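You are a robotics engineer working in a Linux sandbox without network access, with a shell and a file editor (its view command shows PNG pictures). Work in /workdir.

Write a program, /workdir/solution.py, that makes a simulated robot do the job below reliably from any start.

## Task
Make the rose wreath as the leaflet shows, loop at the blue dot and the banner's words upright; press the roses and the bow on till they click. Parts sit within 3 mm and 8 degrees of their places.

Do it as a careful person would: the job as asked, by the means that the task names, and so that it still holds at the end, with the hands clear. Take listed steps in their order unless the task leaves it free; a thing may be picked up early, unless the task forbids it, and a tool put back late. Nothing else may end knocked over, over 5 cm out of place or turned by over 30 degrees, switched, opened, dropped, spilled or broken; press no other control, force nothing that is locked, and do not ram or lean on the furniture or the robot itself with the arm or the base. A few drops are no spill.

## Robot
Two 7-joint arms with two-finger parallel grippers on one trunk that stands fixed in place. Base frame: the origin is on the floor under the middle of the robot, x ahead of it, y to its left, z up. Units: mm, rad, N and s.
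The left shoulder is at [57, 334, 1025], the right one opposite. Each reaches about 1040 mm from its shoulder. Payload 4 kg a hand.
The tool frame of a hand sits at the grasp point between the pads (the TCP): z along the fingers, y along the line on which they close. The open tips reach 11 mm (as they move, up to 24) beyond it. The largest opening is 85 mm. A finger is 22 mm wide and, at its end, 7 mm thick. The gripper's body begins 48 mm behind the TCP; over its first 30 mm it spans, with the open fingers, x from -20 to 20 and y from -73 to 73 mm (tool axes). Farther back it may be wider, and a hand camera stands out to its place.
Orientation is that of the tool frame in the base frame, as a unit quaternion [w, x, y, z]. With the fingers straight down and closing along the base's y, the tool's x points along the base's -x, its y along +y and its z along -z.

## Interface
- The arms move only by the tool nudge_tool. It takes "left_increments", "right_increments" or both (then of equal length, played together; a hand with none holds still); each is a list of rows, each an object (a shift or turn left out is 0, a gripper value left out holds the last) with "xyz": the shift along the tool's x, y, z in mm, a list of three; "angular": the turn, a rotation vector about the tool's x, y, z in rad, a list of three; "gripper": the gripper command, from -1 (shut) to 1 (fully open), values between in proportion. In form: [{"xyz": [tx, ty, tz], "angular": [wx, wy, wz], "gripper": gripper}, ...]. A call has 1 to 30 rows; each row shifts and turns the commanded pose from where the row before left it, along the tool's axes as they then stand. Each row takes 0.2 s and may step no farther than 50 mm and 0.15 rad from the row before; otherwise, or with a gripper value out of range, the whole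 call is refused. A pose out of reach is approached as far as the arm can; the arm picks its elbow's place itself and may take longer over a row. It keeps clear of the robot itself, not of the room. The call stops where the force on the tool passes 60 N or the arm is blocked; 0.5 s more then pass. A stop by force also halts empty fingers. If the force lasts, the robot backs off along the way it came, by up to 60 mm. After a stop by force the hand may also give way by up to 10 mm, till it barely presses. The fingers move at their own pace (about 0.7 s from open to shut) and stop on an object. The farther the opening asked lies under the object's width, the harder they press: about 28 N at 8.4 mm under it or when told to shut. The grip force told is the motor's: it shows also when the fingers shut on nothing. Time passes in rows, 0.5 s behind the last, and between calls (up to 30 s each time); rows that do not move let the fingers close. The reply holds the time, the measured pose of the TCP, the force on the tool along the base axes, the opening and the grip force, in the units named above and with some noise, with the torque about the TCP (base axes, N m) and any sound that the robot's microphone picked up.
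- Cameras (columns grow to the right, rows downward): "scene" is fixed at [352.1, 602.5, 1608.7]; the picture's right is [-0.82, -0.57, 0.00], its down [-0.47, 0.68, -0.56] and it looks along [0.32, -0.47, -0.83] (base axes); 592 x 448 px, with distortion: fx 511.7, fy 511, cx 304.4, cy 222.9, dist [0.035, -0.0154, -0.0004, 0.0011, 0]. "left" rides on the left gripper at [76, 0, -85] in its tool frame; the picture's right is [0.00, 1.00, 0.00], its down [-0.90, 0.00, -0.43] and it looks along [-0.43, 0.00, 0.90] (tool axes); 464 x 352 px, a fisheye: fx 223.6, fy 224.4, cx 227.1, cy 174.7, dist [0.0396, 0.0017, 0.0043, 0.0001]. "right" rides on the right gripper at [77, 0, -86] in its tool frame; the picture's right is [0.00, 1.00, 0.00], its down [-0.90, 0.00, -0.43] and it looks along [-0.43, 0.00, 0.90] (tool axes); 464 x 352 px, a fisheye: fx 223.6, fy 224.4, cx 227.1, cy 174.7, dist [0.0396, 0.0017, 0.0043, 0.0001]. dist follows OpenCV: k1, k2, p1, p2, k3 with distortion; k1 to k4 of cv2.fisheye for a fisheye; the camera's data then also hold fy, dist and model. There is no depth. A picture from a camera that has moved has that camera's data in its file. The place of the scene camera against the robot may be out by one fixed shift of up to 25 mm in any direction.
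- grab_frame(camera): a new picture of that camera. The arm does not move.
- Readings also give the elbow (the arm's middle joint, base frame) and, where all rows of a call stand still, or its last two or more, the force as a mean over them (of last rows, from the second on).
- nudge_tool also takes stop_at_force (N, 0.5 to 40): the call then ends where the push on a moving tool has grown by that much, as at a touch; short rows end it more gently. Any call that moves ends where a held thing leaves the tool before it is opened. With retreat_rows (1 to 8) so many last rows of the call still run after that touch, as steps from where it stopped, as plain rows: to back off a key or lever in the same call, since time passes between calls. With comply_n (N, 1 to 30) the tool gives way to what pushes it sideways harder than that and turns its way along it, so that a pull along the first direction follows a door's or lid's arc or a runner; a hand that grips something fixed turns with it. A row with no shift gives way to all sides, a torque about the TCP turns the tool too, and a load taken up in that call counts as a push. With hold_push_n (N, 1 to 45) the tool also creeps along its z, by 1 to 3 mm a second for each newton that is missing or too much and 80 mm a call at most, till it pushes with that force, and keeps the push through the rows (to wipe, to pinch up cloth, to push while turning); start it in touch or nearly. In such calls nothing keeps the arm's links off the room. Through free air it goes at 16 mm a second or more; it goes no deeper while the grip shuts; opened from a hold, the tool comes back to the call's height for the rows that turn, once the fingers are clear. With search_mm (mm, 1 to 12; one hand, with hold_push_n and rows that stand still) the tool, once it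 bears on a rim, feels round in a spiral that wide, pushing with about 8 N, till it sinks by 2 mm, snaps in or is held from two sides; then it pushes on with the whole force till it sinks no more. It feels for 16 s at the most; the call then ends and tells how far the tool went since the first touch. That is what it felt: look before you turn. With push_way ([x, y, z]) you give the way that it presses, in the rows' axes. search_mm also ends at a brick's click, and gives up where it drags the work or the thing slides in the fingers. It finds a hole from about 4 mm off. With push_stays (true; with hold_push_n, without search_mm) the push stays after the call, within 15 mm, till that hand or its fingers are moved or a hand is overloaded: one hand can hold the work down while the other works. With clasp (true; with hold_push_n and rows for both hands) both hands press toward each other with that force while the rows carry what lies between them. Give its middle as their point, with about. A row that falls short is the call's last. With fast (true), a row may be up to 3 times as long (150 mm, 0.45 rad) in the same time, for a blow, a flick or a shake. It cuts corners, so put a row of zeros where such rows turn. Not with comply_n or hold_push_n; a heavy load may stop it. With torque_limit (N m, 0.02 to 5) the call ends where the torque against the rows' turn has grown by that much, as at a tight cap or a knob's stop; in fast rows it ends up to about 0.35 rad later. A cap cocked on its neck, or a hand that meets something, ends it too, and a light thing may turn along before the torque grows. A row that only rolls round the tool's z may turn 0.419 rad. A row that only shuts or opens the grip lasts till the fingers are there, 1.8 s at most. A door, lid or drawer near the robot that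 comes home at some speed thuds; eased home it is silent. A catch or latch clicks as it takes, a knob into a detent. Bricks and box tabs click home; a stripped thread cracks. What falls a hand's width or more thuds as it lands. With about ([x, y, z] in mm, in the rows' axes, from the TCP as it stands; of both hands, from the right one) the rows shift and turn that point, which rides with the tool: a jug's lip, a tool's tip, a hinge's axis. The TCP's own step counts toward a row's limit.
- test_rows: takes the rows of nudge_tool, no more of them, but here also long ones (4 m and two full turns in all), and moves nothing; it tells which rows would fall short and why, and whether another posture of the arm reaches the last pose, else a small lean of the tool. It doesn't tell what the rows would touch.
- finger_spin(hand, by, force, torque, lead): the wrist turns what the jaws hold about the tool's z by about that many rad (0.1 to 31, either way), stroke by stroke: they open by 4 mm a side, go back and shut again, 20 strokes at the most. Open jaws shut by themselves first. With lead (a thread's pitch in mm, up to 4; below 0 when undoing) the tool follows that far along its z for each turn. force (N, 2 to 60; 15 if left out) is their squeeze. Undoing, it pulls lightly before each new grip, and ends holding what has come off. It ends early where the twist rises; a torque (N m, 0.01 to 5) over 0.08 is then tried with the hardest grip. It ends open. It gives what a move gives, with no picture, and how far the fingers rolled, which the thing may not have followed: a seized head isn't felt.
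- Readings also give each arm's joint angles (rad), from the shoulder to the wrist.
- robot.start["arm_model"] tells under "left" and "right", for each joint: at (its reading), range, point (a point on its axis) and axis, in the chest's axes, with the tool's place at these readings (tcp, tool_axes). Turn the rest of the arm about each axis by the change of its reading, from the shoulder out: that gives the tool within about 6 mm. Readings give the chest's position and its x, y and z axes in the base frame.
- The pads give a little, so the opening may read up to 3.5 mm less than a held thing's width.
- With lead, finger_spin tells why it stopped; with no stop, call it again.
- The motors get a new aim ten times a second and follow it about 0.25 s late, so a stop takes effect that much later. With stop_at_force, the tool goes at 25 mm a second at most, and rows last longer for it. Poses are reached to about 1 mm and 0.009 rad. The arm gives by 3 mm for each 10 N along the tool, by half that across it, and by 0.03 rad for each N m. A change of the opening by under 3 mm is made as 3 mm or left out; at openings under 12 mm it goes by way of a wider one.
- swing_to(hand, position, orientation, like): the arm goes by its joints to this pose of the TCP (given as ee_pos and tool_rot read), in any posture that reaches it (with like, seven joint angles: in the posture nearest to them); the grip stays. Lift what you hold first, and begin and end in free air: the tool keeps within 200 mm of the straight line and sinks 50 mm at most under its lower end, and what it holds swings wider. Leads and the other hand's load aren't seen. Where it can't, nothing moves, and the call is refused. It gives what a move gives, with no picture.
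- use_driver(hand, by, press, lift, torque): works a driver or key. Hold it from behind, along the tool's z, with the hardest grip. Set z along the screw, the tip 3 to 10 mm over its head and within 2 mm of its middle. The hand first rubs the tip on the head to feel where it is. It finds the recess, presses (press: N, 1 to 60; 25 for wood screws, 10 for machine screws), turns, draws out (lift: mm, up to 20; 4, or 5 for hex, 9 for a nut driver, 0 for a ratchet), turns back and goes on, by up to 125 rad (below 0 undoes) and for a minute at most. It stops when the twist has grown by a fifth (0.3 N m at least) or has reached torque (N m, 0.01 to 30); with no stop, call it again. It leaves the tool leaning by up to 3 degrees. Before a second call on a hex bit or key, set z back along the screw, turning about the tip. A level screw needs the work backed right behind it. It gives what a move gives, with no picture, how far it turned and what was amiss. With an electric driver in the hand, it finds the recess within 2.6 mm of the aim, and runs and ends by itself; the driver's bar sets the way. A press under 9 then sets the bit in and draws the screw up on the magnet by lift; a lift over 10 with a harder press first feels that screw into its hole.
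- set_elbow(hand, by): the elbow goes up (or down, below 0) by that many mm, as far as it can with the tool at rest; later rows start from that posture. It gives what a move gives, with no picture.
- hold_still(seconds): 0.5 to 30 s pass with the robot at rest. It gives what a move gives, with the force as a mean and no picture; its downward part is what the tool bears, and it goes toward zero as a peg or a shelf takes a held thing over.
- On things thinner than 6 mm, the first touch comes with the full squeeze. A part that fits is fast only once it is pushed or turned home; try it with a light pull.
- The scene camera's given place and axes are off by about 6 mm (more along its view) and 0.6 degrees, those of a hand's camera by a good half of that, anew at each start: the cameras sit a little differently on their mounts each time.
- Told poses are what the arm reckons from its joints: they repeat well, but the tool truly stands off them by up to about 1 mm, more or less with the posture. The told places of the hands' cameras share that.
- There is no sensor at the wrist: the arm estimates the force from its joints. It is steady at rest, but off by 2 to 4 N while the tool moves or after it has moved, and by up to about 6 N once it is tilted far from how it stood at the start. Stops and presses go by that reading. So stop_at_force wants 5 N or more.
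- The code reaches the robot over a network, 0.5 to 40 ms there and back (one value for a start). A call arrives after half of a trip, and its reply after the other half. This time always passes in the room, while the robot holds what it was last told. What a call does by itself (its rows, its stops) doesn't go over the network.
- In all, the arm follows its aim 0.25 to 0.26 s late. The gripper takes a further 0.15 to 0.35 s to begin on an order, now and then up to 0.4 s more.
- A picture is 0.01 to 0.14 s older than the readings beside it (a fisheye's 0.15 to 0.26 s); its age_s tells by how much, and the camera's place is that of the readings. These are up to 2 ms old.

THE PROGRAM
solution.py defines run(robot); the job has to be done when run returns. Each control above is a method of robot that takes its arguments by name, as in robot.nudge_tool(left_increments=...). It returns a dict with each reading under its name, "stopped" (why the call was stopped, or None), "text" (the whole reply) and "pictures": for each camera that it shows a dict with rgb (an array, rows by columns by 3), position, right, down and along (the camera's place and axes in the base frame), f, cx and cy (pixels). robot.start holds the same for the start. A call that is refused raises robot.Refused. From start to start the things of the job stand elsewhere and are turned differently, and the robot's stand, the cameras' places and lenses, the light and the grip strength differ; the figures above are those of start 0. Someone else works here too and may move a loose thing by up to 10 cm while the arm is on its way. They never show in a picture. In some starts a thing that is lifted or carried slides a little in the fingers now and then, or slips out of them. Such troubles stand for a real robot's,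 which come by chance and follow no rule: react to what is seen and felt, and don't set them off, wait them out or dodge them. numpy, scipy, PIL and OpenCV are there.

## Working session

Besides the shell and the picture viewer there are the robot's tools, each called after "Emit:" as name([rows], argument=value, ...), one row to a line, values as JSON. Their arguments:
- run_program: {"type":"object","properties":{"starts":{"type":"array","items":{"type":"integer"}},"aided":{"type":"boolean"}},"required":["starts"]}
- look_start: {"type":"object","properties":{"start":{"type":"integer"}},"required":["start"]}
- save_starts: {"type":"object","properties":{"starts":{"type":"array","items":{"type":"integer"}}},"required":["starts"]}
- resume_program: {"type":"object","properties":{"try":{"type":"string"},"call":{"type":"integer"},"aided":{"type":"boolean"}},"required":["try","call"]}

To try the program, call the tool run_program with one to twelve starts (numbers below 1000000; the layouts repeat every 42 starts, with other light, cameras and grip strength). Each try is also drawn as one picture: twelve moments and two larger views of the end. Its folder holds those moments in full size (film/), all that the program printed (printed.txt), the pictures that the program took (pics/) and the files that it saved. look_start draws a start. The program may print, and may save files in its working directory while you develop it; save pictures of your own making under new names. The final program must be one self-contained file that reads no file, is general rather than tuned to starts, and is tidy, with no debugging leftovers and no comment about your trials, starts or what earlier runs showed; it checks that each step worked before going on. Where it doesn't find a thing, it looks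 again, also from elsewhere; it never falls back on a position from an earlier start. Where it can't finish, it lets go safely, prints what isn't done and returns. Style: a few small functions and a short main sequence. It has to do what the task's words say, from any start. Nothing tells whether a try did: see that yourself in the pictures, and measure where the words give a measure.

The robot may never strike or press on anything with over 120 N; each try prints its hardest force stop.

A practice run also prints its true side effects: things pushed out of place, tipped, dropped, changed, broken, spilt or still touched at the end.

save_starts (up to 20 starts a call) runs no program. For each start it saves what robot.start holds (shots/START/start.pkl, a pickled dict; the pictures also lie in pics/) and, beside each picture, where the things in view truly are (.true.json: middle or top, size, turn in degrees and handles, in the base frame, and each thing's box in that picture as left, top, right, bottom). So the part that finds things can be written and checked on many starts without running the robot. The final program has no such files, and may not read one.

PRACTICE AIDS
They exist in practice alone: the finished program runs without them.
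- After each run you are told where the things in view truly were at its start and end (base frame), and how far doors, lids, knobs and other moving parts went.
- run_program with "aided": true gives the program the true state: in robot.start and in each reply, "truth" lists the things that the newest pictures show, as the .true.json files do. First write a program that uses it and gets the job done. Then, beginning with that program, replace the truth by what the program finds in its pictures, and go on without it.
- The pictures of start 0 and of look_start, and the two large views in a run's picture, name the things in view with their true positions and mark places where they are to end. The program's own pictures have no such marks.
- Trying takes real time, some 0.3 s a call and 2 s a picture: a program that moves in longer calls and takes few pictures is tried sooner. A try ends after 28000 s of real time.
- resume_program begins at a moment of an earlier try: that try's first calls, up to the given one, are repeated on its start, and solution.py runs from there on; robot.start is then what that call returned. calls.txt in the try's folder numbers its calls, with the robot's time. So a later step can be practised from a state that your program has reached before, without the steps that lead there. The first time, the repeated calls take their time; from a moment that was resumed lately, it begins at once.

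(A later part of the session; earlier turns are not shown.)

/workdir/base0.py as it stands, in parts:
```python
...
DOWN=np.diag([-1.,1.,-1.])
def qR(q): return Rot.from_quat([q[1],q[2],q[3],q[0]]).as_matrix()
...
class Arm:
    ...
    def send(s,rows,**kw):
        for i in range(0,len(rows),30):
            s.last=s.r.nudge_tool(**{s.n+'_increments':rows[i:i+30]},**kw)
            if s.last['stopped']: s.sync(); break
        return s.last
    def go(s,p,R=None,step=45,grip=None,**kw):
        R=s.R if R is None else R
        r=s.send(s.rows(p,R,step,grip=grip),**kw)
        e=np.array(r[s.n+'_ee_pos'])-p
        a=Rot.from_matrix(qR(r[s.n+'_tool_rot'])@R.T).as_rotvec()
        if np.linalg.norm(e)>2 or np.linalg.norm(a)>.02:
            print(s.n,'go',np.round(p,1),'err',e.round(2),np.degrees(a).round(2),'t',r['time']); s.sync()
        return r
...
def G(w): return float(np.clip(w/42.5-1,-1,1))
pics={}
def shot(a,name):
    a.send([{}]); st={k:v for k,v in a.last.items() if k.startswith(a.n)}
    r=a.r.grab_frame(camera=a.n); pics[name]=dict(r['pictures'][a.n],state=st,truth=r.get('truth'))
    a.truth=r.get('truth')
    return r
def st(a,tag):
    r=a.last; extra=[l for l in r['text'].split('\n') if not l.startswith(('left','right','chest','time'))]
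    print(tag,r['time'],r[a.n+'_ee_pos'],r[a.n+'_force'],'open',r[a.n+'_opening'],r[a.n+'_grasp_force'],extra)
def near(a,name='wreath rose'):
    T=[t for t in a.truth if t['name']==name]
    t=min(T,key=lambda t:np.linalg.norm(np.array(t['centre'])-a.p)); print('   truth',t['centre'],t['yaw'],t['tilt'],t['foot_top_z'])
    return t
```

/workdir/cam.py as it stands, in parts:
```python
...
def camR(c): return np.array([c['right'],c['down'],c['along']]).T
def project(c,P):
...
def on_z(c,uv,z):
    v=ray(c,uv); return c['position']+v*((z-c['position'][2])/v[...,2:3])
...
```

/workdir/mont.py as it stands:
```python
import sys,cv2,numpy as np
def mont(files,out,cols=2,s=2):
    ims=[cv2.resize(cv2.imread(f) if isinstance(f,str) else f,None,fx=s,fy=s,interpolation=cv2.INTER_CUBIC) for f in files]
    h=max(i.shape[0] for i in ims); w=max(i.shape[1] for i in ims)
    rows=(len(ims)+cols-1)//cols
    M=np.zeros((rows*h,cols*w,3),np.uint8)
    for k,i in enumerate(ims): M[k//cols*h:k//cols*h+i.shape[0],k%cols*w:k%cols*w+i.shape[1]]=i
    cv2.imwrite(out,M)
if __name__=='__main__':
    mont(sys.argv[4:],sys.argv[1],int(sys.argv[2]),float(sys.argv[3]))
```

```bash
cd /workdir; d=$(ls -d runs/* | tail -1); cut -c1-500 $d/printed.txt | head -90; python3 - <<E
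import pickle,numpy as np
from mont import mont
P=pickle.load(open('$d/pics.pkl','rb'))
mont([P[k+str(i)]['rgb'][130:340,110:350,::-1] for i in range(4) for k in 'olps'],'v/a.png',4,1.8)
E
```

```text
rose z788 4.9 [518.7, -267.6, 787.8] [0.8, 0.2, -0.3] open 58.4 0.1 []
closed 7.4 [518.8, -267.4, 789.2] [0.4, 0.0, 2.2] open 33.6 29.6 ['heard: crack']
   truth [519.0, -268.0, 774.0] -170.0 1 [756.0, 792.0]
lifted 9.8 [518.2, -267.3, 859.9] [1.0, 0.9, -0.9] open 33.6 29.5 []
   truth [518.0, -268.0, 845.0] -170.0 1 [826.0, 863.0]
peg [439.11060076 -24.96985136]
   truth [439.0, -27.0, 803.0] -170.0 1 [785.0, 821.0]
right go [439.1 -25.  788. ] err [-0.41 -1.13 24.7 ] [0. 0. 0.] t 14.0
touch 14.0 [438.7, -26.1, 812.7] [-0.5, 0.0, -1.3] open 33.6 28.9 ["stopped in row 1 (right hand): the force on the tool changed by as much as was asked; the commanded pose now lies on the row's line, as far along as the tool got"]
search 32.3 [439.0, -26.8, 801.5] [4.2, -0.8, 5.3] open 32.8 28.9 ['the right tool went since the first touch: [-0.1, -0.7, -1.8]']
   truth [440.0, -28.0, 788.0] -167.0 3 [769.0, 807.0]
   truth [527.0, 7.0, 765.0] -88.0 0 [750.0, 781.0]
right go [439.  -26.8 860. ] err [-2.9  1.  -3.9] [-0.46  0.69 -0.  ] t 35.5
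   truth [441.0, -28.0, 788.0] -168.0 1 [770.0, 806.0]
rose z794 41.5 [442.8, -190.6, 792.8] [1.5, 1.0, -0.4] open 58.4 0.0 []
closed 43.8 [443.3, -190.4, 793.8] [1.4, 0.8, 2.6] open 33.6 30.0 ['heard: crack']
   truth [443.0, -191.0, 774.0] 104.0 1 [755.0, 792.0]
lifted 46.1 [442.4, -189.9, 859.4] [0.7, 0.2, 0.2] open 33.3 28.9 []
   truth [443.0, -191.0, 839.0] 104.0 1 [821.0, 858.0]
peg [480.39751494 -72.46501306]
   truth [480.0, -73.0, 804.0] 104.0 1 [785.0, 822.0]
right go [480.4 -72.5 794. ] err [-0.1   0.27 24.3 ] [ 0.   -0.11  0.11] t 49.8
touch 49.8 [480.3, -72.2, 818.3] [0.1, 0.1, 1.4] open 33.3 28.7 ["stopped in row 1 (right hand): the force on the tool changed by as much as was asked; the commanded pose now lies on the row's line, as far along as the tool got"]
search 57.1 [476.2, -61.7, 800.7] [-0.5, -0.2, 1.8] open 32.8 28.3 ['the right tool went since the first touch: [-4.1, 10.3, -17.3]', 'stopped in row 2 (right hand): it sank and bears again, or is held from two sides; the commanded pose is now the measured one']
   truth [477.0, -64.0, 783.0] 104.0 10 [761.0, 805.0]
   truth [527.0, 7.0, 765.0] -88.0 0 [750.0, 781.0]
   truth [441.0, -29.0, 788.0] -173.0 0 [771.0, 806.0]
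rose z783 64.3 [551.0, -369.4, 781.8] [0.4, 0.7, 0.4] open 58.4 0.1 []
closed 67.1 [551.3, -369.6, 782.8] [-0.3, 0.6, 2.9] open 35.2 29.3 ['heard: crack']
   truth [551.0, -370.0, 774.0] -90.0 0 [756.0, 792.0]
lifted 69.4 [551.7, -369.5, 858.9] [1.1, 0.2, 0.5] open 35.2 29.0 []
   truth [551.0, -370.0, 850.0] -90.0 0 [832.0, 867.0]
peg [542.55442757 -82.30970088]
   truth [543.0, -83.0, 803.0] -90.0 0 [785.0, 820.0]
right go [542.6 -82.3 783. ] err [ 0.35  0.11 24.3 ] [0.   0.   0.11] t 74.1
touch 74.1 [542.9, -82.2, 807.3] [0.6, 0.2, 1.6] open 35.2 28.9 ["stopped in row 1 (right hand): the force on the tool changed by as much as was asked; the commanded pose now lies on the row's line, as far along as the tool got"]
search 89.8 [544.3, -83.3, 796.3] [-0.4, -0.2, 2.1] open 36.0 32.2 ['the right tool went since the first touch: [1.3, -1.0, -10.9]', 'stopped in row 2 (right hand): it sank and bears again, or is held from two sides; the commanded pose is now the measured one']
   truth [550.0, -84.0, 790.0] -89.0 36 [763.0, 818.0]
   truth [535.0, 6.0, 765.0] -84.0 0 [750.0, 781.0]
   truth [552.0, -84.0, 792.0] -91.0 29 [766.0, 819.0]
rose z798 98.6 [465.0, -395.9, 797.7] [0.9, 0.7, 0.7] open 58.4 0.1 []
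closed 100.9 [464.8, -396.0, 798.6] [0.4, 0.6, 3.6] open 36.8 30.6 ['heard: crack']
   truth [464.0, -396.0, 774.0] -61.0 0 [756.0, 792.0]
lifted 103.4 [464.6, -395.9, 859.9] [0.7, -0.4, -1.3] open 36.8 30.4 []
   truth [464.0, -396.0, 835.0] -61.0 0 [817.0, 853.0]
peg [596.49742845 -49.89747598]
   truth [596.0, -50.0, 803.0] -61.0 0 [785.0, 821.0]
right go [596.5 -49.9 798. ] err [ 0.4  0.2 10.5] [ 0.11 -0.11  0.34] t 109.1
touch 109.1 [596.9, -49.7, 808.5] [-0.5, -0.2, 0.3] open 36.8 29.6 ["stopped in row 1 (right hand): the force on the tool changed by as much as was asked; the commanded pose now lies on the row's line, as far along as the tool got"]
search 114.7 [592.8, -49.7, 803.0] [-0.6, -0.5, 0.8] open 36.8 29.7 ['the right tool went since the first touch: [-4.1, 0.0, -5.3]', 'stopped in row 2 (right hand): it sank and bears again, or is held from two sides; the commanded pose is now the measured one']
   truth [595.0, -50.0, 779.0] -62.0 18 [753.0, 805.0]
   truth [535.0, 6.0, 765.0] -84.0 0 [750.0, 781.0]
   truth [554.0, -84.0, 794.0] -86.0 25 [768.0, 820.0]
```

View /workdir/v/a.png

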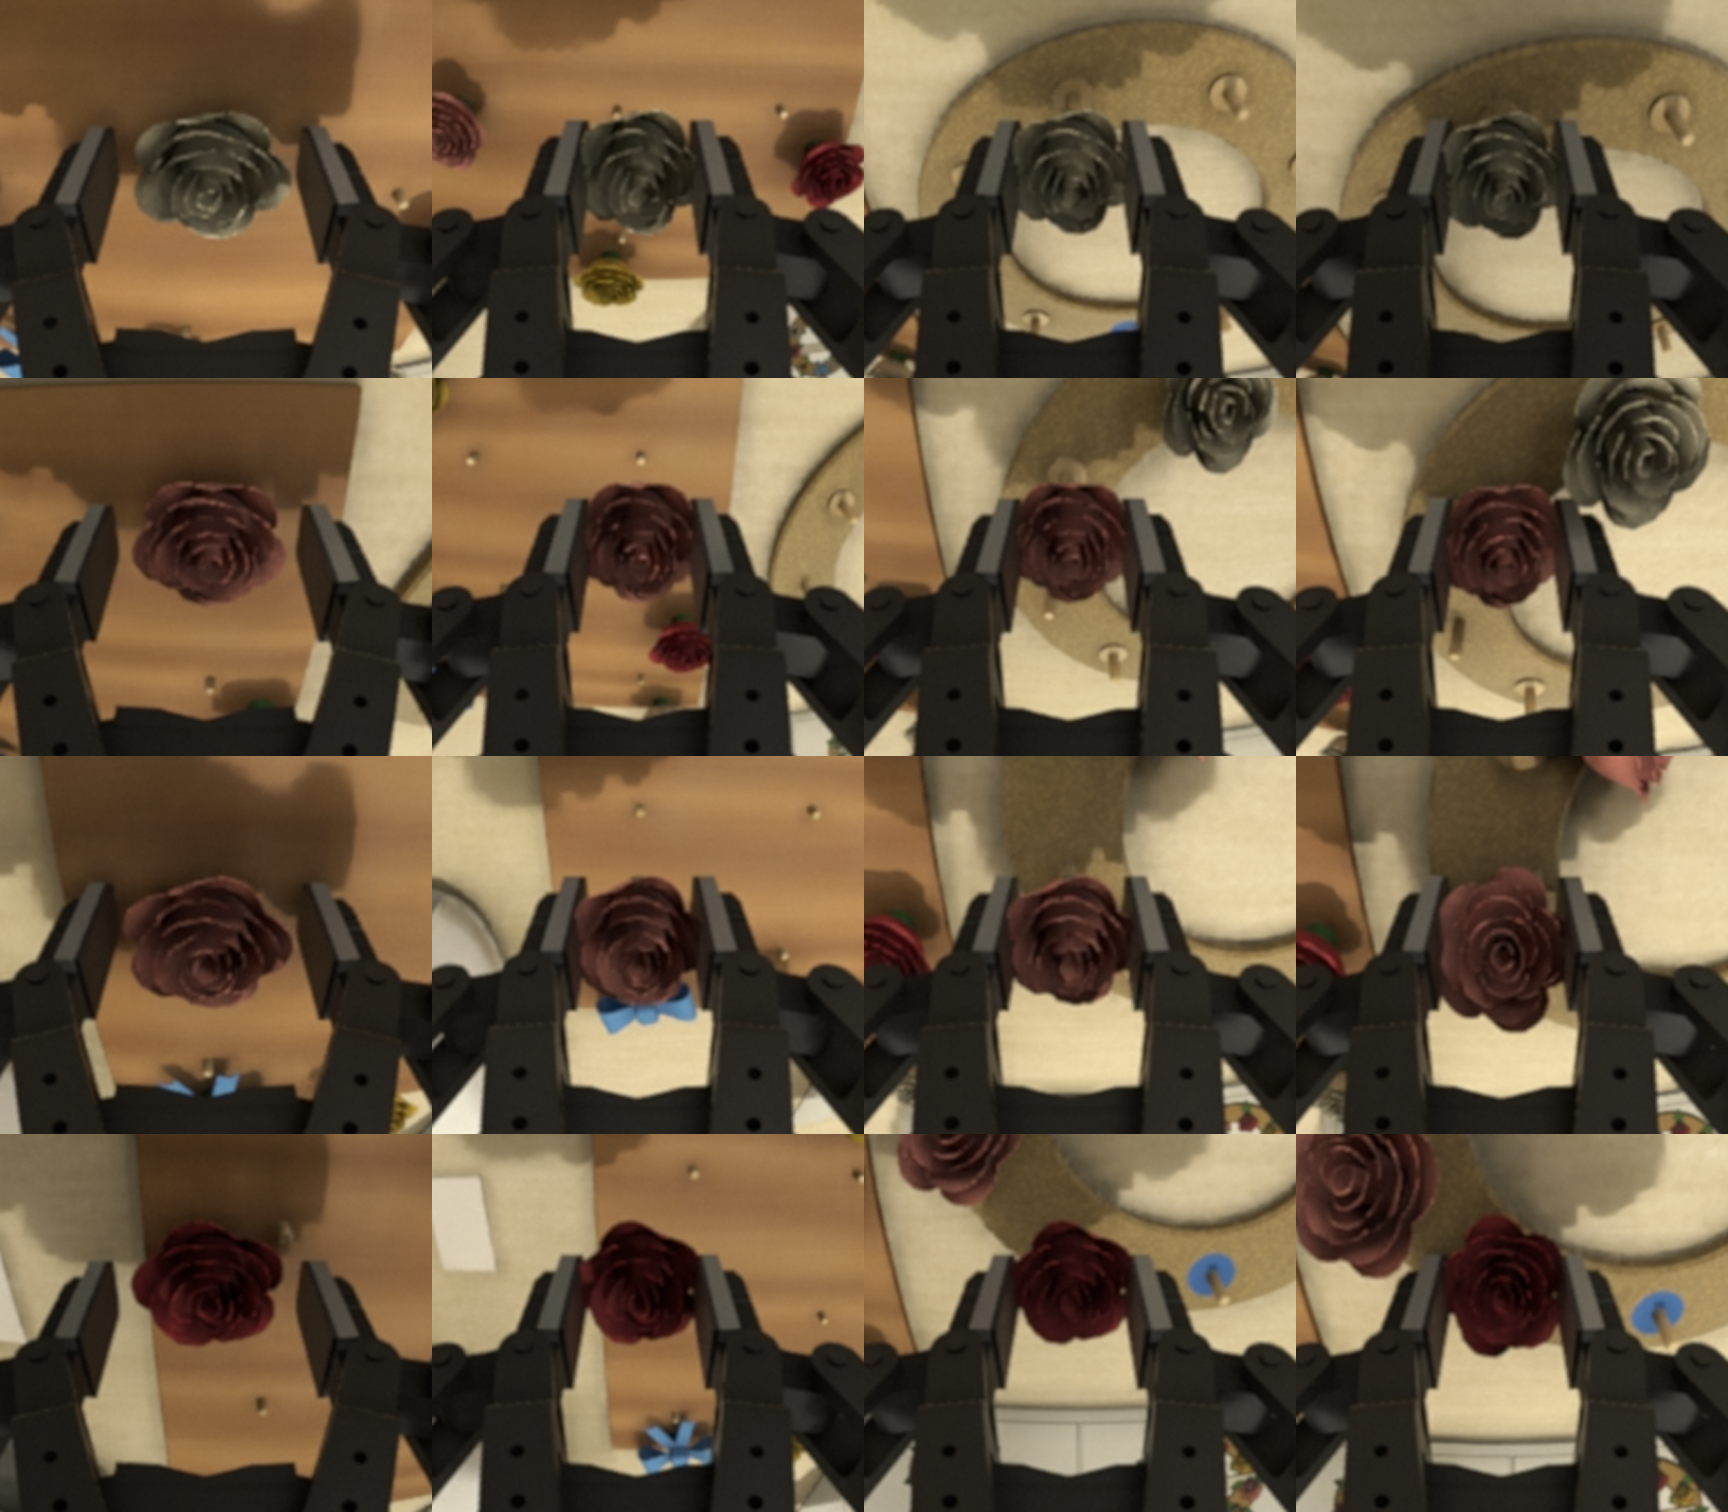

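```bash
cd /workdir; python3 - <<'E'
import pickle,numpy as np
from cam import *
from base0 import qR
np.set_printoptions(suppress=True,precision=3,linewidth=200)
for i in list(range(10))+[32,42,43]:
    s=pickle.load(open(f'shots/{i}/start.pkl','rb'))
    for n in ('left','right'):
        c=s['pictures'][n]; R=qR(s[n+'_tool_rot'])
        print(i,n,R.T@(c['position']-s[n+'_ee_pos']),R.T@c['along'],R.T@c['right'],c['f'],c['fy'],c['cx'],c['cy'],c['dist'],c['rgb'].shape,c['model'])
E
```

```text
0 left [ 76.199   0.481 -85.801] [-0.43   0.     0.903] [-0.001  1.    -0.001] 223.6 224.4 227.1 174.7 [0.04  0.002 0.004 0.   ] (352, 464, 3) fisheye
0 right [ 76.531  -0.347 -85.153] [-0.429 -0.001  0.903] [-0.001  1.     0.001] 223.6 224.4 227.1 174.7 [0.04  0.002 0.004 0.   ] (352, 464, 3) fisheye
1 left [ 77.228  -0.4   -86.255] [-0.43  -0.001  0.903] [-0.     1.     0.001] 223.6 224.4 227.1 174.7 [0.04  0.002 0.004 0.   ] (352, 464, 3) fisheye
1 right [ 76.6     0.47  -85.199] [-0.43  -0.002  0.903] [-0.     1.     0.001] 223.6 224.4 227.1 174.7 [0.04  0.002 0.004 0.   ] (352, 464, 3) fisheye
2 left [ 76.8  -0.4 -86.2] [-0.432 -0.002  0.902] [-0.     1.     0.002] 223.6 224.4 227.1 174.7 [0.04  0.002 0.004 0.   ] (352, 464, 3) fisheye
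2 right [ 76.899   0.385 -84.601] [-0.432 -0.     0.902] [0. 1. 0.] 223.6 224.4 227.1 174.7 [0.04  0.002 0.004 0.   ] (352, 464, 3) fisheye
3 left [ 77.     -0.154 -86.2  ] [-0.43   0.     0.903] [-0.001  1.    -0.   ] 223.6 224.4 227.1 174.7 [0.04  0.002 0.004 0.   ] (352, 464, 3) fisheye
3 right [ 77.13    0.47  -84.954] [-0.431 -0.001  0.903] [-0.     1.     0.001] 223.6 224.4 227.1 174.7 [0.04  0.002 0.004 0.   ] (352, 464, 3) fisheye
4 left [ 77.2     0.072 -85.9  ] [-0.431 -0.001  0.902] [-0.001  1.     0.001] 223.6 224.4 227.1 174.7 [0.04  0.002 0.004 0.   ] (352, 464, 3) fisheye
4 right [ 76.3     0.047 -84.8  ] [-0.43  -0.     0.903] [0.001 1.    0.001] 223.6 224.4 227.1 174.7 [0.04  0.002 0.004 0.   ] (352, 464, 3) fisheye
5 left [ 77.1  -0.5 -86.1] [-0.43   0.001  0.903] [ 0.     1.    -0.001] 223.6 224.4 227.1 174.7 [0.04  0.002 0.004 0.   ] (352, 464, 3) fisheye
5 right [ 76.4   0.4 -84.8] [-0.43   0.     0.903] [ 0.  1. -0.] 223.6 224.4 227.1 174.7 [0.04  0.002 0.004 0.   ] (352, 464, 3) fisheye
6 left [ 76.7    -0.428 -86.001] [-0.43  -0.001  0.903] [0.001 1.    0.001] 223.6 224.4 227.1 174.7 [0.04  0.002 0.004 0.   ] (352, 464, 3) fisheye
6 right [ 77.2    0.27 -84.9 ] [-0.43   0.     0.903] [0.001 1.    0.   ] 223.6 224.4 227.1 174.7 [0.04  0.002 0.004 0.   ] (352, 464, 3) fisheye
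7 left [ 76.8   0.2 -86. ] [-0.431 -0.     0.902] [-0.  1.  0.] 223.6 224.4 227.1 174.7 [0.04  0.002 0.004 0.   ] (352, 464, 3) fisheye
7 right [ 76.4  -0.4 -84.9] [-0.431 -0.001  0.902] [-0.  1.  0.] 223.6 224.4 227.1 174.7 [0.04  0.002 0.004 0.   ] (352, 464, 3) fisheye
8 left [ 76.9  -0.2 -86.2] [-0.431  0.     0.902] [0.001 1.    0.   ] 223.6 224.4 227.1 174.7 [0.04  0.002 0.004 0.   ] (352, 464, 3) fisheye
8 right [ 76.76    0.254 -85.008] [-0.43  -0.     0.903] [0.001 1.    0.   ] 223.6 224.4 227.1 174.7 [0.04  0.002 0.004 0.   ] (352, 464, 3) fisheye
9 left [ 77.3   0.2 -86.1] [-0.43  -0.     0.903] [-0.  1.  0.] 223.6 224.4 227.1 174.7 [0.04  0.002 0.004 0.   ] (352, 464, 3) fisheye
9 right [ 76.532   0.447 -84.753] [-0.429 -0.     0.903] [0. 1. 0.] 223.6 224.4 227.1 174.7 [0.04  0.002 0.004 0.   ] (352, 464, 3) fisheye
32 left [ 77.   -0.4 -86.2] [-0.431 -0.002  0.902] [-0.     1.     0.002] 223.6 224.4 227.1 174.7 [0.04  0.002 0.004 0.   ] (352, 464, 3) fisheye
32 right [ 76.6    0.07 -85.1 ] [-0.43  -0.002  0.903] [-0.     1.     0.001] 223.6 224.4 227.1 174.7 [0.04  0.002 0.004 0.   ] (352, 464, 3) fisheye
42 left [ 76.628  -0.4   -86.053] [-0.429  0.     0.903] [0.001 1.    0.001] 223.6 224.4 227.1 174.7 [0.04  0.002 0.004 0.   ] (352, 464, 3) fisheye
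42 right [ 77.1   0.5 -85.1] [-0.43   0.001  0.903] [-0.     1.    -0.001] 223.6 224.4 227.1 174.7 [0.04  0.002 0.004 0.   ] (352, 464, 3) fisheye
43 left [ 76.1   0.6 -86.4] [-0.43  -0.001  0.903] [-0.     1.     0.001] 223.6 224.4 227.1 174.7 [0.04  0.002 0.004 0.   ] (352, 464, 3) fisheye
43 right [ 77.13   -0.724 -84.653] [-0.43   0.001  0.903] [ 0.001  1.    -0.001] 223.6 224.4 227.1 174.7 [0.04  0.002 0.004 0.   ] (352, 464, 3) fisheye
```

```bash
cd /workdir; python3 - <<'E'
import pickle,numpy as np
from cam import *
from base0 import qR
np.set_printoptions(suppress=True,precision=3,linewidth=200)
P=pickle.load(open('runs/006_start32/pics.pkl','rb'))
for n in ('left','right'):
    A=[]
    for k,c in P.items():
        if k[0].lower()!=n[0]: continue
        s=c['state']; R=qR(s[n+'_tool_rot'])
        A.append(np.r_[R.T@(c['position']-s[n+'_ee_pos']),R.T@c['along'],R.T@c['right']])
    A=np.array(A); print(A[:12]); print(A.mean(0),A.std(0))
A={'left':[],'right':[]}
for i in range(46):
    s=pickle.load(open(f'shots/{i}/start.pkl','rb'))
    for n in A:
        c=s['pictures'][n]; R=qR(s[n+'_tool_rot']);A[n].append(np.r_[R.T@(c['position']-s[n+'_ee_pos']),R.T@c['along'],R.T@c['right']])
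np.set_printoptions(precision=4)
for n in A: print(np.mean(A[n],0),np.std(A[n],0))
E
```

```text
[[ 77.1    -0.2   -86.4    -0.431  -0.001   0.902  -0.      1.      0.001]
 [ 77.095  -0.243 -86.019  -0.432  -0.002   0.902  -0.001   1.      0.002]
 [ 76.946  -0.68  -85.982  -0.431   0.001   0.903  -0.      1.     -0.001]
 [ 76.576  -0.303 -86.242  -0.431   0.001   0.902   0.001   1.     -0.   ]
 [ 76.489  -0.193 -86.116  -0.431  -0.001   0.902   0.      1.      0.001]
 [ 76.693  -0.67  -86.036  -0.432   0.      0.902   0.001   1.     -0.   ]
 [ 76.817   0.152 -86.281  -0.43   -0.001   0.903  -0.002   1.      0.   ]
 [ 76.315  -0.13  -86.019  -0.431  -0.001   0.903  -0.001   1.      0.001]
 [ 76.31   -0.135 -86.118  -0.431  -0.001   0.902  -0.001   1.      0.001]
 [ 76.31   -0.135 -86.118  -0.431  -0.001   0.902  -0.001   1.      0.001]
 [ 76.31   -0.135 -86.118  -0.431  -0.001   0.902  -0.001   1.      0.001]
 [ 76.315  -0.13  -86.019  -0.431  -0.001   0.903  -0.001   1.      0.001]]
[ 76.624  -0.217 -86.158  -0.431  -0.001   0.903  -0.001   1.      0.001] [0.311 0.278 0.196 0.001 0.001 0.    0.001 0.    0.001]
[[ 77.1     0.37  -84.799  -0.43   -0.002   0.903  -0.001   1.      0.001]
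 [ 77.19    0.041 -84.883  -0.429  -0.001   0.903  -0.001   1.      0.001]
 [ 76.481   0.225 -84.926  -0.429  -0.      0.903  -0.001   1.     -0.   ]
 [ 76.883   0.324 -84.989  -0.43   -0.      0.903   0.      1.      0.   ]
 [ 76.593   0.217 -85.083  -0.428   0.      0.904  -0.001   1.     -0.001]
 [ 76.713   0.339 -84.908  -0.429  -0.001   0.903  -0.001   1.      0.001]
 [ 76.594   0.264 -84.894  -0.43   -0.001   0.903  -0.001   1.      0.001]
 [ 76.702   0.245 -84.804  -0.429  -0.001   0.903  -0.001   1.      0.001]
 [ 76.702   0.245 -84.804  -0.429  -0.001   0.903  -0.001   1.      0.001]
 [ 76.649   0.421 -84.741  -0.43   -0.002   0.903  -0.001   1.      0.001]
 [ 77.      0.4   -84.8    -0.43   -0.      0.903   0.      1.      0.001]
 [ 77.283   0.241 -84.918  -0.43    0.001   0.903   0.001   1.     -0.001]]
[ 77.111   0.223 -85.029  -0.43   -0.001   0.903  -0.001   1.      0.   ] [0.461 0.177 0.224 0.001 0.001 0.    0.001 0.    0.001]
[ 76.8112  -0.0415 -86.1963  -0.4303   0.       0.9027  -0.0001   1.      -0.0001] [0.3543 0.3817 0.1824 0.0009 0.001  0.0004 0.001  0.     0.0011]
[ 76.7974   0.0714 -84.8395  -0.4302  -0.       0.9028  -0.0002   1.      -0.    ] [0.2952 0.3513 0.2688 0.0011 0.001  0.0005 0.001  0.     0.0011]
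```

```bash
cd /workdir; cat > calib0.py <<'E'
import pickle,numpy as np,sys
from cam import *
from base0 import qR
from scipy.spatial.transform import Rotation as Rot
from scipy.optimize import least_squares
from scipy.ndimage import gaussian_filter1d
np.set_printoptions(suppress=True,precision=3,linewidth=200)
a=np.radians(25.485)
MR=np.array([[0,1,0],[-np.cos(a),0,-np.sin(a)],[-np.sin(a),0,np.cos(a)]]).T
MP={'L':np.array([76.8,0,-86.2]),'R':np.array([76.8,0,-84.8])}
def corr(c,x):
    R=camR(c); T=R@MR.T; c=dict(c)
    c['position']=c['position']+T@x[:3]; R=T@Rot.from_rotvec(x[3:6]/100).as_matrix()@MR
    c['right'],c['down'],c['along']=R.T
    return c
def sample(img,uv):
    sh=uv.shape[:-1]; m=uv.reshape(-1,sh[-1],2).astype(np.float32)
    return cv2.remap(img,m[...,0],m[...,1],cv2.INTER_LINEAR).reshape(sh+img.shape[2:])
def circle_edges(c,ctr,z,R,sign,reach,n=120,chan=None):
    th=np.linspace(0,2*np.pi,n,endpoint=False); N=np.c_[np.cos(th),np.sin(th),0*th]; Tn=np.c_[-np.sin(th),np.cos(th),0*th]
    P=np.r_[ctr,z]+R*N
    t=np.arange(-reach,reach+.01,.2); s=np.linspace(-1,1,5)*min(1.5,R/15)
    Q=P[:,None,None]+t[None,None,:,None]*N[:,None,None]+s[None,:,None,None]*Tn[:,None,None]
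    uv=project(c,Q); img=c['rgb'].astype(np.float32)
    col=sample(img,uv).mean(1)
    f=col[...,2] if chan is None else chan(col)
    g=gaussian_filter1d(f,2,axis=1,order=1)*sign/(f.mean(1,keepdims=True) if chan is None else 1)
    i=g[:,1:-1].argmax(1)+1; k=np.arange(n)
    a,b,d=g[k,i-1],g[k,i],g[k,i+1]; off=np.clip(.5*(a-d)/(a-2*b+d-1e-9),-1,1)
    tt=t[i]+off*.2
    u=project(c,P+tt[:,None]*N)
    ok=(b>.01)&(col[...,0].min(1)>50)&(u[:,0]>5)&(u[:,0]<458)&(u[:,1]>5)&(u[:,1]<300)&(np.hypot(u[:,0]-227,u[:,1]-175)<235)
    if R>20: ok&=((c['position']-P)*N).sum(1)*sign<0
    else: ok&=((c['position']-P)*N).sum(1)>-.5*np.hypot(*(c['position']-P)[:,:2].T)
    return u[ok]
def calibrate(V,H,yaw):
    x=np.r_[np.zeros(6),H,758,116,69,H[0]+92*np.cos(yaw),H[1]+92*np.sin(yaw),10]
    for reach in (7,3,2):
        E=[]
        for c in V:
            d=corr(c,x)
            E.append((circle_edges(d,x[6:8],x[8],x[9],1,reach),circle_edges(d,x[6:8],x[8],x[10],-1,reach),circle_edges(d,x[11:13],x[8],x[13],1,min(reach,5),40,lambda q:(q[...,0]-q[...,2])/200)))
        def res(x,per=False):
            out=[]
            for c,(e0,e1,e2) in zip(V,E):
                d=corr(c,x)
                out.append(np.r_[np.linalg.norm(on_z(d,e0,x[8])[:,:2]-x[6:8],axis=1)-x[9],np.linalg.norm(on_z(d,e1,x[8])[:,:2]-x[6:8],axis=1)-x[10],np.linalg.norm(on_z(d,e2,x[8])[:,:2]-x[11:13],axis=1)-x[13]])
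            return out if per else np.concatenate(out)
        x=least_squares(res,x,loss='soft_l1',f_scale=.3).x
    print(x,'dot r',np.linalg.norm(x[11:13]-x[6:8]),'yaw',np.degrees(np.arctan2(*(x[11:13]-x[6:8])[::-1])))
    print([round(np.median(abs(r)),2) for r in res(x,True)])
    return x,E
if __name__=='__main__':
    P=pickle.load(open('runs/006_start32/pics.pkl','rb'))
    X={}
    for n in 'LR':
        V=[c for k,c in P.items() if k.startswith(n+'h')]
        x,E=calibrate(V,np.array([525,8.]),0.02); X[n]=x
        for c,(e0,e1,e2) in zip(V,E):
            d=corr(c,x)
            def r(p):
                return np.r_[np.linalg.norm(on_z(d,e0,p[2])[:,:2]-p[:2],axis=1)-x[9],np.linalg.norm(on_z(d,e1,p[2])[:,:2]-p[:2],axis=1)-x[10]]
            o=least_squares(r,x[6:9],loss='soft_l1',f_scale=.2); print(o.x-x[6:9],np.median(abs(o.fun)).round(2),len(e0),len(e1),len(e2))
    pickle.dump(X,open('cal32.pkl','wb'))
E
python3 calib0.py
```

```text
[  3.302   4.564  -2.412  -0.399  -0.001  -0.647 525.683   7.216 758.662 114.688  68.217 618.369   9.434  11.5  ] dot r 92.71217230884335 yaw 1.3709283471141787
[np.float64(0.6), np.float64(0.35), np.float64(0.16), np.float64(0.21), np.float64(0.3), np.float64(0.28), np.float64(0.26), np.float64(0.19), np.float64(0.21), np.float64(0.19), np.float64(0.2), np.float64(0.19), np.float64(0.2), np.float64(0.19), np.float64(0.18), np.float64(0.19), np.float64(0.43), np.float64(0.21), np.float64(0.55), np.float64(0.44), np.float64(0.25)]
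[-0.802 -0.499 -0.264] 0.13 91 0 25
[-0.315 -0.068  0.246] 0.28 98 33 26
[ 0.126 -0.007 -0.02 ] 0.16 97 0 25
[ 0.16  -0.142  0.122] 0.21 91 0 26
[-0.012  0.201  0.148] 0.31 97 32 26
[ 0.156 -0.24  -0.306] 0.3 95 0 25
[ 0.282  0.166 -0.044] 0.26 97 0 25
[ 0.042 -0.074 -0.123] 0.24 97 0 25
[-0.115  0.013 -0.027] 0.2 97 0 25
[-0.105  0.005 -0.028] 0.2 97 0 25
[-0.101  0.038 -0.036] 0.21 97 0 25
[-0.096  0.009 -0.134] 0.21 97 0 25
[-0.093  0.016 -0.068] 0.23 97 0 25
[ 0.211 -0.026 -0.151] 0.2 98 0 25
[ 0.127  0.047 -0.071] 0.17 97 0 25
[-0.424 -0.034  0.512] 0.17 91 0 25
[-0.412  0.014  0.236] 0.25 98 32 27
[ 0.105 -0.097  0.235] 0.15 97 0 19
[ 0.475  0.762 -0.043] 0.17 91 0 26
[-0.452 -0.113 -0.185] 0.3 99 32 26
[-0.012  0.136  0.231] 0.18 97 0 25
[ -2.015   2.216   3.773   0.197  -0.347  -0.491 524.861   8.436 756.553 114.054  66.314 617.792  11.455  11.816] dot r 92.97984765736521 yaw 1.8603031185048344
[np.float64(0.42), np.float64(0.3), np.float64(0.19), np.float64(0.32), np.float64(0.16), np.float64(0.18), np.float64(0.14), np.float64(0.18), np.float64(0.18), np.float64(0.19), np.float64(0.24), np.float64(0.35)]
[0.053 0.574 0.839] 0.11 88 0 25
[-0.019 -0.138 -0.215] 0.23 95 30 26
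[ 0.275  0.148 -0.192] 0.19 88 0 25
[ 0.119 -0.035  0.141] 0.26 95 30 26
[ 0.025 -0.002  0.117] 0.17 90 0 25
[-0.007 -0.025 -0.177] 0.17 91 0 25
[-0.01   0.105 -0.069] 0.14 90 0 25
[-0.013 -0.026 -0.195] 0.18 91 0 25
[-0.019 -0.025 -0.202] 0.18 91 0 25
[ 0.218  0.206 -0.055] 0.16 91 0 25
[-0.415 -0.021  0.382] 0.12 87 0 25
[-0.262 -0.168 -0.073] 0.28 95 30 26/workdir/calib0.py:27: RuntimeWarning: invalid value encountered in divide
  g=gaussian_filter1d(f,2,axis=1,order=1)*sign/(f.mean(1,keepdims=True) if chan is None else 1)
```

```bash
cd /workdir; cat base0.py > solution.py; cat >> solution.py <<'E'
def run(robot):
    L=Arm(robot,'left'); Rr=Arm(robot,'right')
    L.go([450,400,950],DOWN)
    for i,((x,y),z,ws) in enumerate((((519,-267.4),790,(46,43,40,37,34,31)),((443,-190.4),790,(45,42,39,36,33,30)),((551.3,-369.6),790,(44,41,38,35,32,29)))):
        Rr.go([x,y,840],DOWN,grip=G(58)); Rr.go([x,y,z]); Rr.send([{}]); st(Rr,'rose z%d'%z); shot(Rr,'o%d'%i)
        for w in ws:
            Rr.send([{'gripper':G(w)},{},{}]); st(Rr,'w=%.1f'%w)
            if 'crack' in Rr.last['text']: break
            Rr.go([x,y,z+2]);shot(Rr,'c%d_%d'%(i,w)); near(Rr); Rr.go([x,y,z]); 
        Rr.send([{'gripper':G(58)}]); Rr.go([x,y,860]); shot(Rr,'u%d'%i); near(Rr)
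    pickle.dump(pics,open('pics.pkl','wb'))
E
```

```text
(no output)
```

Emit:
run_program(starts=[32], aided=true)

```text
start 32: the program ran to its end; ended at 65 s after 86 calls; force stops 0; side effects: wreath rose broken; wreath rose broken; wreath rose broken; picture: runs/009_start32/film.png
truly, at the start (base frame, mm): wreath hoop middle [525.0, 8.0, 765.0], turned -89.0 degrees; greeting banner middle [635.0, 305.0, 769.0], turned -90.0 degrees; hanging loop middle [541.0, 216.0, 769.0], turned 180.0 degrees; leaf pair middle [425.0, 397.0, 768.0], turned -90.0 degrees; leaf pair middle [425.0, 305.0, 768.0], turned -90.0 degrees; leaf pair middle [425.0, 213.0, 768.0], turned -90.0 degrees; leaf pair middle [483.0, 397.0, 768.0], turned -90.0 degrees; leaf pair middle [483.0, 305.0, 768.0], turned -90.0 degrees; leaf pair middle [483.0, 213.0, 768.0], turned -90.0 degrees; leaf pair middle [541.0, 397.0, 768.0], turned -90.0 degrees; leaf pair middle [541.0, 305.0, 768.0], turned -90.0 degrees; wreath rose middle [519.0, -267.0, 774.0], turned -171.0 degrees; wreath rose middle [443.0, -190.0, 774.0], turned 103.0 degrees; wreath rose middle [672.0, -290.0, 774.0], turned 139.0 degrees; wreath rose middle [464.0, -396.0, 774.0], turned -61.0 degrees; wreath rose middle [551.0, -370.0, 774.0], turned -90.0 degrees
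truly, at the end (base frame, mm): wreath hoop middle [525.0, 8.0, 765.0], turned -89.0 degrees; greeting banner middle [635.0, 305.0, 769.0], turned -90.0 degrees; hanging loop middle [541.0, 216.0, 769.0], turned 180.0 degrees; leaf pair middle [425.0, 397.0, 768.0], turned -90.0 degrees; leaf pair middle [425.0, 305.0, 768.0], turned -90.0 degrees; leaf pair middle [425.0, 213.0, 768.0], turned -90.0 degrees; leaf pair middle [483.0, 397.0, 768.0], turned -90.0 degrees; leaf pair middle [483.0, 305.0, 768.0], turned -90.0 degrees; leaf pair middle [483.0, 213.0, 768.0], turned -90.0 degrees; leaf pair middle [541.0, 397.0, 768.0], turned -90.0 degrees; leaf pair middle [541.0, 305.0, 768.0], turned -90.0 degrees; wreath rose middle [520.0, -269.0, 774.0], turned -170.0 degrees; wreath rose middle [443.0, -191.0, 774.0], turned 105.0 degrees; wreath rose middle [672.0, -290.0, 774.0], turned 139.0 degrees; wreath rose middle [464.0, -396.0, 774.0], turned -61.0 degrees; wreath rose middle [551.0, -370.0, 774.0], turned -90.0 degrees
rose z790 5.0 [518.3, -267.8, 790.2] [0.8, 0.2, -0.1] open 58.4 0.2 []
w=46.0 7.3 [518.5, -267.9, 790.4] [0.8, 0.2, -0.1] open 46.4 0.0 []
   truth [519.0, -267.0, 774.0] -171.0 0 [756.0, 791.0]
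w=43.0 10.5 [518.7, -267.8, 790.1] [1.1, 0.6, -0.8] open 43.2 0.0 []
   truth [519.0, -268.0, 774.0] -170.0 0 [756.0, 791.0]
w=40.0 13.8 [518.4, -267.6, 790.2] [0.8, 0.2, 0.2] open 42.4 6.0 []
   truth [519.0, -268.0, 776.0] -170.0 0 [758.0, 794.0]
w=37.0 17.5 [518.2, -267.6, 790.4] [0.1, 0.1, -0.3] open 41.6 16.2 []
   truth [519.0, -269.0, 775.0] -170.0 0 [757.0, 793.0]
w=34.0 21.4 [518.9, -267.9, 790.7] [0.2, 0.5, 2.1] open 38.4 15.8 ['heard: crack']
   truth [520.0, -269.0, 774.0] -170.0 0 [756.0, 792.0]
rose z790 26.9 [442.7, -190.8, 790.1] [1.0, 0.1, 0.0] open 57.9 0.1 []
w=45.0 29.2 [442.8, -190.7, 790.1] [1.0, 0.1, 0.0] open 44.8 0.1 []
   truth [443.0, -190.0, 774.0] 103.0 0 [756.0, 791.0]
w=42.0 32.4 [442.5, -190.8, 789.9] [1.2, -0.5, 0.2] open 41.9 0.2 []
   truth [443.0, -191.0, 776.0] 105.0 0 [758.0, 794.0]
w=39.0 35.9 [442.3, -191.0, 789.8] [0.9, -0.3, 0.3] open 41.6 8.7 []
   truth [444.0, -191.0, 776.0] 105.0 0 [758.0, 794.0]
w=36.0 39.4 [443.2, -190.6, 790.1] [0.5, 0.0, -0.4] open 40.8 17.5 []
   truth [444.0, -191.0, 776.0] 105.0 0 [758.0, 794.0]
w=33.0 43.3 [442.6, -190.5, 790.6] [0.2, 0.7, 2.7] open 37.6 16.7 ['heard: crack']
   truth [443.0, -191.0, 774.0] 105.0 0 [756.0, 791.0]
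rose z790 49.2 [551.3, -369.8, 790.5] [0.8, 0.3, -0.2] open 58.4 0.0 []
w=44.0 51.5 [551.3, -369.8, 790.5] [0.8, 0.3, -0.3] open 44.5 0.1 []
   truth [551.0, -370.0, 774.0] -90.0 0 [756.0, 791.0]
w=41.0 54.7 [551.4, -369.4, 789.9] [0.1, 0.7, -0.4] open 42.9 7.2 []
   truth [551.0, -370.0, 776.0] -90.0 0 [758.0, 794.0]
w=38.0 58.2 [551.4, -369.7, 790.1] [0.0, -0.3, 0.0] open 42.9 14.8 []
   truth [551.0, -370.0, 776.0] -90.0 0 [758.0, 794.0]
w=35.0 62.4 [551.3, -369.7, 790.6] [1.1, 0.3, -0.2] open 39.7 16.2 ['heard: crack']
   truth [551.0, -370.0, 774.0] -90.0 0 [756.0, 792.0]
```

```bash
cd /workdir; d=$(ls -d runs/* | tail -1); cut -c1-500 $d/printed.txt | head -90
```

```text
rose z790 5.0 [518.3, -267.8, 790.2] [0.8, 0.2, -0.1] open 58.4 0.2 []
w=46.0 7.3 [518.5, -267.9, 790.4] [0.8, 0.2, -0.1] open 46.4 0.0 []
   truth [519.0, -267.0, 774.0] -171.0 0 [756.0, 791.0]
w=43.0 10.5 [518.7, -267.8, 790.1] [1.1, 0.6, -0.8] open 43.2 0.0 []
   truth [519.0, -268.0, 774.0] -170.0 0 [756.0, 791.0]
w=40.0 13.8 [518.4, -267.6, 790.2] [0.8, 0.2, 0.2] open 42.4 6.0 []
   truth [519.0, -268.0, 776.0] -170.0 0 [758.0, 794.0]
w=37.0 17.5 [518.2, -267.6, 790.4] [0.1, 0.1, -0.3] open 41.6 16.2 []
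   truth [519.0, -269.0, 775.0] -170.0 0 [757.0, 793.0]
w=34.0 21.4 [518.9, -267.9, 790.7] [0.2, 0.5, 2.1] open 38.4 15.8 ['heard: crack']
   truth [520.0, -269.0, 774.0] -170.0 0 [756.0, 792.0]
rose z790 26.9 [442.7, -190.8, 790.1] [1.0, 0.1, 0.0] open 57.9 0.1 []
w=45.0 29.2 [442.8, -190.7, 790.1] [1.0, 0.1, 0.0] open 44.8 0.1 []
   truth [443.0, -190.0, 774.0] 103.0 0 [756.0, 791.0]
w=42.0 32.4 [442.5, -190.8, 789.9] [1.2, -0.5, 0.2] open 41.9 0.2 []
   truth [443.0, -191.0, 776.0] 105.0 0 [758.0, 794.0]
w=39.0 35.9 [442.3, -191.0, 789.8] [0.9, -0.3, 0.3] open 41.6 8.7 []
   truth [444.0, -191.0, 776.0] 105.0 0 [758.0, 794.0]
w=36.0 39.4 [443.2, -190.6, 790.1] [0.5, 0.0, -0.4] open 40.8 17.5 []
   truth [444.0, -191.0, 776.0] 105.0 0 [758.0, 794.0]
w=33.0 43.3 [442.6, -190.5, 790.6] [0.2, 0.7, 2.7] open 37.6 16.7 ['heard: crack']
   truth [443.0, -191.0, 774.0] 105.0 0 [756.0, 791.0]
rose z790 49.2 [551.3, -369.8, 790.5] [0.8, 0.3, -0.2] open 58.4 0.0 []
w=44.0 51.5 [551.3, -369.8, 790.5] [0.8, 0.3, -0.3] open 44.5 0.1 []
   truth [551.0, -370.0, 774.0] -90.0 0 [756.0, 791.0]
w=41.0 54.7 [551.4, -369.4, 789.9] [0.1, 0.7, -0.4] open 42.9 7.2 []
   truth [551.0, -370.0, 776.0] -90.0 0 [758.0, 794.0]
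w=38.0 58.2 [551.4, -369.7, 790.1] [0.0, -0.3, 0.0] open 42.9 14.8 []
   truth [551.0, -370.0, 776.0] -90.0 0 [758.0, 794.0]
w=35.0 62.4 [551.3, -369.7, 790.6] [1.1, 0.3, -0.2] open 39.7 16.2 ['heard: crack']
   truth [551.0, -370.0, 774.0] -90.0 0 [756.0, 792.0]
```

```bash
cd /workdir; cat base0.py > solution.py; cat >> solution.py <<'E'
def run(robot):
    L=Arm(robot,'left'); Rr=Arm(robot,'right')
    L.go([450,400,950],DOWN)
    H=np.array([524.9,8.3])
    def peg(k): a=np.radians(1.5+40*k); return H+92*np.array([np.cos(a),np.sin(a)])
    x,y,z=551.3,-369.6,790
    Rr.go([x,y,840],DOWN,grip=G(58)); Rr.go([x,y,z]); Rr.send([{}]); st(Rr,'rose z%d'%z); shot(Rr,'o')
    Rr.send([{'gripper':G(39.5)},{},{}]); st(Rr,'grip'); 
    Rr.go([x,y,860]); p=peg(7); print(p); Rr.go([*p,860]); Rr.go([*p,818]); shot(Rr,'h'); near(Rr); st(Rr,'hover')
    for i in range(8):
        Rr.go(Rr.p+[0.3,0,0]); st(Rr,'x%.1f'%Rr.p[0])
    for i in range(8):
        Rr.go(Rr.p+[0,-0.3,0]); st(Rr,'y%.1f'%Rr.p[1])
    for d in [(0,0),(0,.7),(0,1.4),(0,2.1),(0,-.7),(0,-1.4),(0,-2.1),(.7,0),(1.4,0),(2.1,0),(-.7,0),(-1.4,0),(-2.1,0)]:
        Rr.go([*(p+d),817.5]); a=np.array(Rr.last['right_ee_pos']); f0=np.array(Rr.last['right_force'])
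        Rr.go([*(p+d),812.5],step=.5); Rr.send([{},{}]); b=np.array(Rr.last['right_ee_pos']); f1=np.array(Rr.last['right_force'])
        print(d,(a[:2]-p).round(1),(b[:2]-p).round(1),b[2],(f1-f0).round(1),Rr.last['right_opening'],Rr.last['right_grasp_force'],Rr.last['stopped'])
        shot(Rr,'t'); near(Rr); near(Rr,'wreath hoop')
        Rr.go([*(p+d),818])
    pickle.dump(pics,open('pics.pkl','wb'))
E
```

```text
(no output)
```

Emit:
run_program(starts=[32], aided=true)

```text
start 32: the program ran to its end; ended at 97 s after 106 calls; force stops 0; side effects: wreath rose is still touched; picture: runs/010_start32/film.png
truly, at the start (base frame, mm): wreath hoop middle [525.0, 8.0, 765.0], turned -89.0 degrees; greeting banner middle [635.0, 305.0, 769.0], turned -90.0 degrees; hanging loop middle [541.0, 216.0, 769.0], turned 180.0 degrees; leaf pair middle [425.0, 397.0, 768.0], turned -90.0 degrees; leaf pair middle [425.0, 305.0, 768.0], turned -90.0 degrees; leaf pair middle [425.0, 213.0, 768.0], turned -90.0 degrees; leaf pair middle [483.0, 397.0, 768.0], turned -90.0 degrees; leaf pair middle [483.0, 305.0, 768.0], turned -90.0 degrees; leaf pair middle [483.0, 213.0, 768.0], turned -90.0 degrees; leaf pair middle [541.0, 397.0, 768.0], turned -90.0 degrees; leaf pair middle [541.0, 305.0, 768.0], turned -90.0 degrees; wreath rose middle [519.0, -267.0, 774.0], turned -171.0 degrees; wreath rose middle [443.0, -190.0, 774.0], turned 103.0 degrees; wreath rose middle [672.0, -290.0, 774.0], turned 139.0 degrees; wreath rose middle [464.0, -396.0, 774.0], turned -61.0 degrees; wreath rose middle [551.0, -370.0, 774.0], turned -90.0 degrees
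truly, at the end (base frame, mm): wreath hoop middle [525.0, 7.0, 765.0], turned -89.0 degrees; greeting banner middle [635.0, 305.0, 769.0], turned -90.0 degrees; hanging loop middle [541.0, 216.0, 769.0], turned 180.0 degrees; leaf pair middle [425.0, 397.0, 768.0], turned -90.0 degrees; leaf pair middle [425.0, 305.0, 768.0], turned -90.0 degrees; leaf pair middle [425.0, 213.0, 768.0], turned -90.0 degrees; leaf pair middle [483.0, 397.0, 768.0], turned -90.0 degrees; leaf pair middle [483.0, 305.0, 768.0], turned -90.0 degrees; leaf pair middle [483.0, 213.0, 768.0], turned -90.0 degrees; leaf pair middle [541.0, 397.0, 768.0], turned -90.0 degrees; leaf pair middle [541.0, 305.0, 768.0], turned -90.0 degrees; wreath rose middle [519.0, -267.0, 774.0], turned -171.0 degrees; wreath rose middle [443.0, -190.0, 774.0], turned 103.0 degrees; wreath rose middle [672.0, -290.0, 774.0], turned 139.0 degrees; wreath rose middle [464.0, -396.0, 774.0], turned -61.0 degrees; wreath rose middle [540.0, -83.0, 802.0], turned -90.0 degrees
] open 42.9 8.5 []
y-83.7 23.3 [545.5, -84.6, 817.7] [-0.6, 0.8, -0.2] open 42.9 8.7 []
y-84.0 24.0 [545.6, -84.6, 817.9] [-0.6, 0.8, -0.1] open 42.9 8.7 []
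y-84.3 24.7 [545.5, -84.6, 817.8] [-0.6, 0.8, -0.2] open 42.9 8.3 []
(0, 0) [-0.   0.1] [-0.  -0.6] 812.5 [-0.3 -0.6 -0.4] 42.9 8.3 None
   truth [543.0, -83.0, 796.0] -90.0 0 [778.0, 814.0]
   truth [525.0, 8.0, 765.0] -89.0 0 [750.0, 781.0]
(0, 0.7) [0.2 0.3] [-0.  -0.4] 812.5 [-0.4 -1.5  0.3] 42.9 8.8 None
   truth [543.0, -83.0, 796.0] -90.0 0 [778.0, 814.0]
   truth [525.0, 8.0, 765.0] -89.0 0 [750.0, 781.0]
(0, 1.4) [-0.   1.3] [0.4 1.4] 814.2 [0.2 0.4 3.4] 42.9 8.6 None
   truth [543.0, -81.0, 798.0] -90.0 0 [780.0, 816.0]
   truth [525.0, 8.0, 765.0] -89.0 0 [750.0, 781.0]
(0, 2.1) [-0.7  2.3] [0.1 2.5] 814.3 [-0.7 -0.1  4. ] 42.9 8.8 None
   truth [543.0, -80.0, 798.0] -90.0 1 [780.0, 816.0]
   truth [525.0, 8.0, 765.0] -89.0 0 [750.0, 781.0]
(0, -0.7) [-0.5 -0.4] [-0.8 -0.9] 812.3 [-0.2 -0.9 -0.2] 42.9 8.7 None
   truth [542.0, -83.0, 796.0] -90.0 1 [778.0, 814.0]
   truth [525.0, 8.0, 765.0] -89.0 0 [750.0, 781.0]
(0, -1.4) [ 0.4 -1.4] [-0.2 -1.2] 812.4 [0.  0.7 0.4] 42.9 8.5 None
   truth [543.0, -84.0, 796.0] -90.0 1 [778.0, 815.0]
   truth [525.0, 8.0, 765.0] -89.0 0 [750.0, 781.0]
(0, -2.1) [-0.8 -2.6] [-0.3 -1.8] 812.7 [ 0.1  1.4 -0.6] 42.9 8.9 None
   truth [543.0, -84.0, 797.0] -90.0 1 [778.0, 815.0]
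   truth [525.0, 7.0, 765.0] -89.0 0 [750.0, 781.0]
(0.7, 0) [ 0.4 -0.1] [ 0.7 -0.4] 814.3 [-0.8  0.   3.1] 42.9 9.3 None
   truth [544.0, -83.0, 798.0] -90.0 0 [780.0, 816.0]
   truth [525.0, 7.0, 765.0] -89.0 0 [750.0, 781.0]
(1.4, 0) [ 1.1 -0.1] [ 1.6 -0. ] 814.2 [0.  0.3 3.2] 42.9 9.0 None
   truth [544.0, -83.0, 798.0] -90.0 0 [780.0, 816.0]
   truth [525.0, 7.0, 765.0] -89.0 0 [750.0, 781.0]
(2.1, 0) [ 2.1 -0.7] [ 2.5 -0.4] 814.0 [0.8 0.  4.1] 42.9 8.9 None
   truth [545.0, -83.0, 798.0] -90.0 1 [780.0, 816.0]
   truth [525.0, 7.0, 765.0] -89.0 0 [750.0, 781.0]
(-0.7, 0) [-1.1 -0.2] [-0.5 -0.3] 814.4 [-0.2 -0.6  4.4] 42.9 8.7 None
   truth [542.0, -83.0, 798.0] -90.0 1 [780.0, 816.0]
   truth [525.0, 7.0, 765.0] -89.0 0 [750.0, 781.0]
(-1.4, 0) [-1.  -0.2] [-1.   0.3] 814.3 [-0.9 -0.1  4.6] 42.9 8.6 None
   truth [542.0, -82.0, 798.0] -90.0 1 [780.0, 816.0]
   truth [525.0, 7.0, 765.0] -89.0 0 [750.0, 781.0]
(-2.1, 0) [-2.4 -0.1] [-1.9  0.1] 814.2 [-1.  -0.9  3.5] 42.9 9.1 None
   truth [541.0, -82.0, 798.0] -90.0 1 [780.0, 816.0]
   truth [525.0, 7.0, 765.0] -89.0 0 [750.0, 781.0]
```

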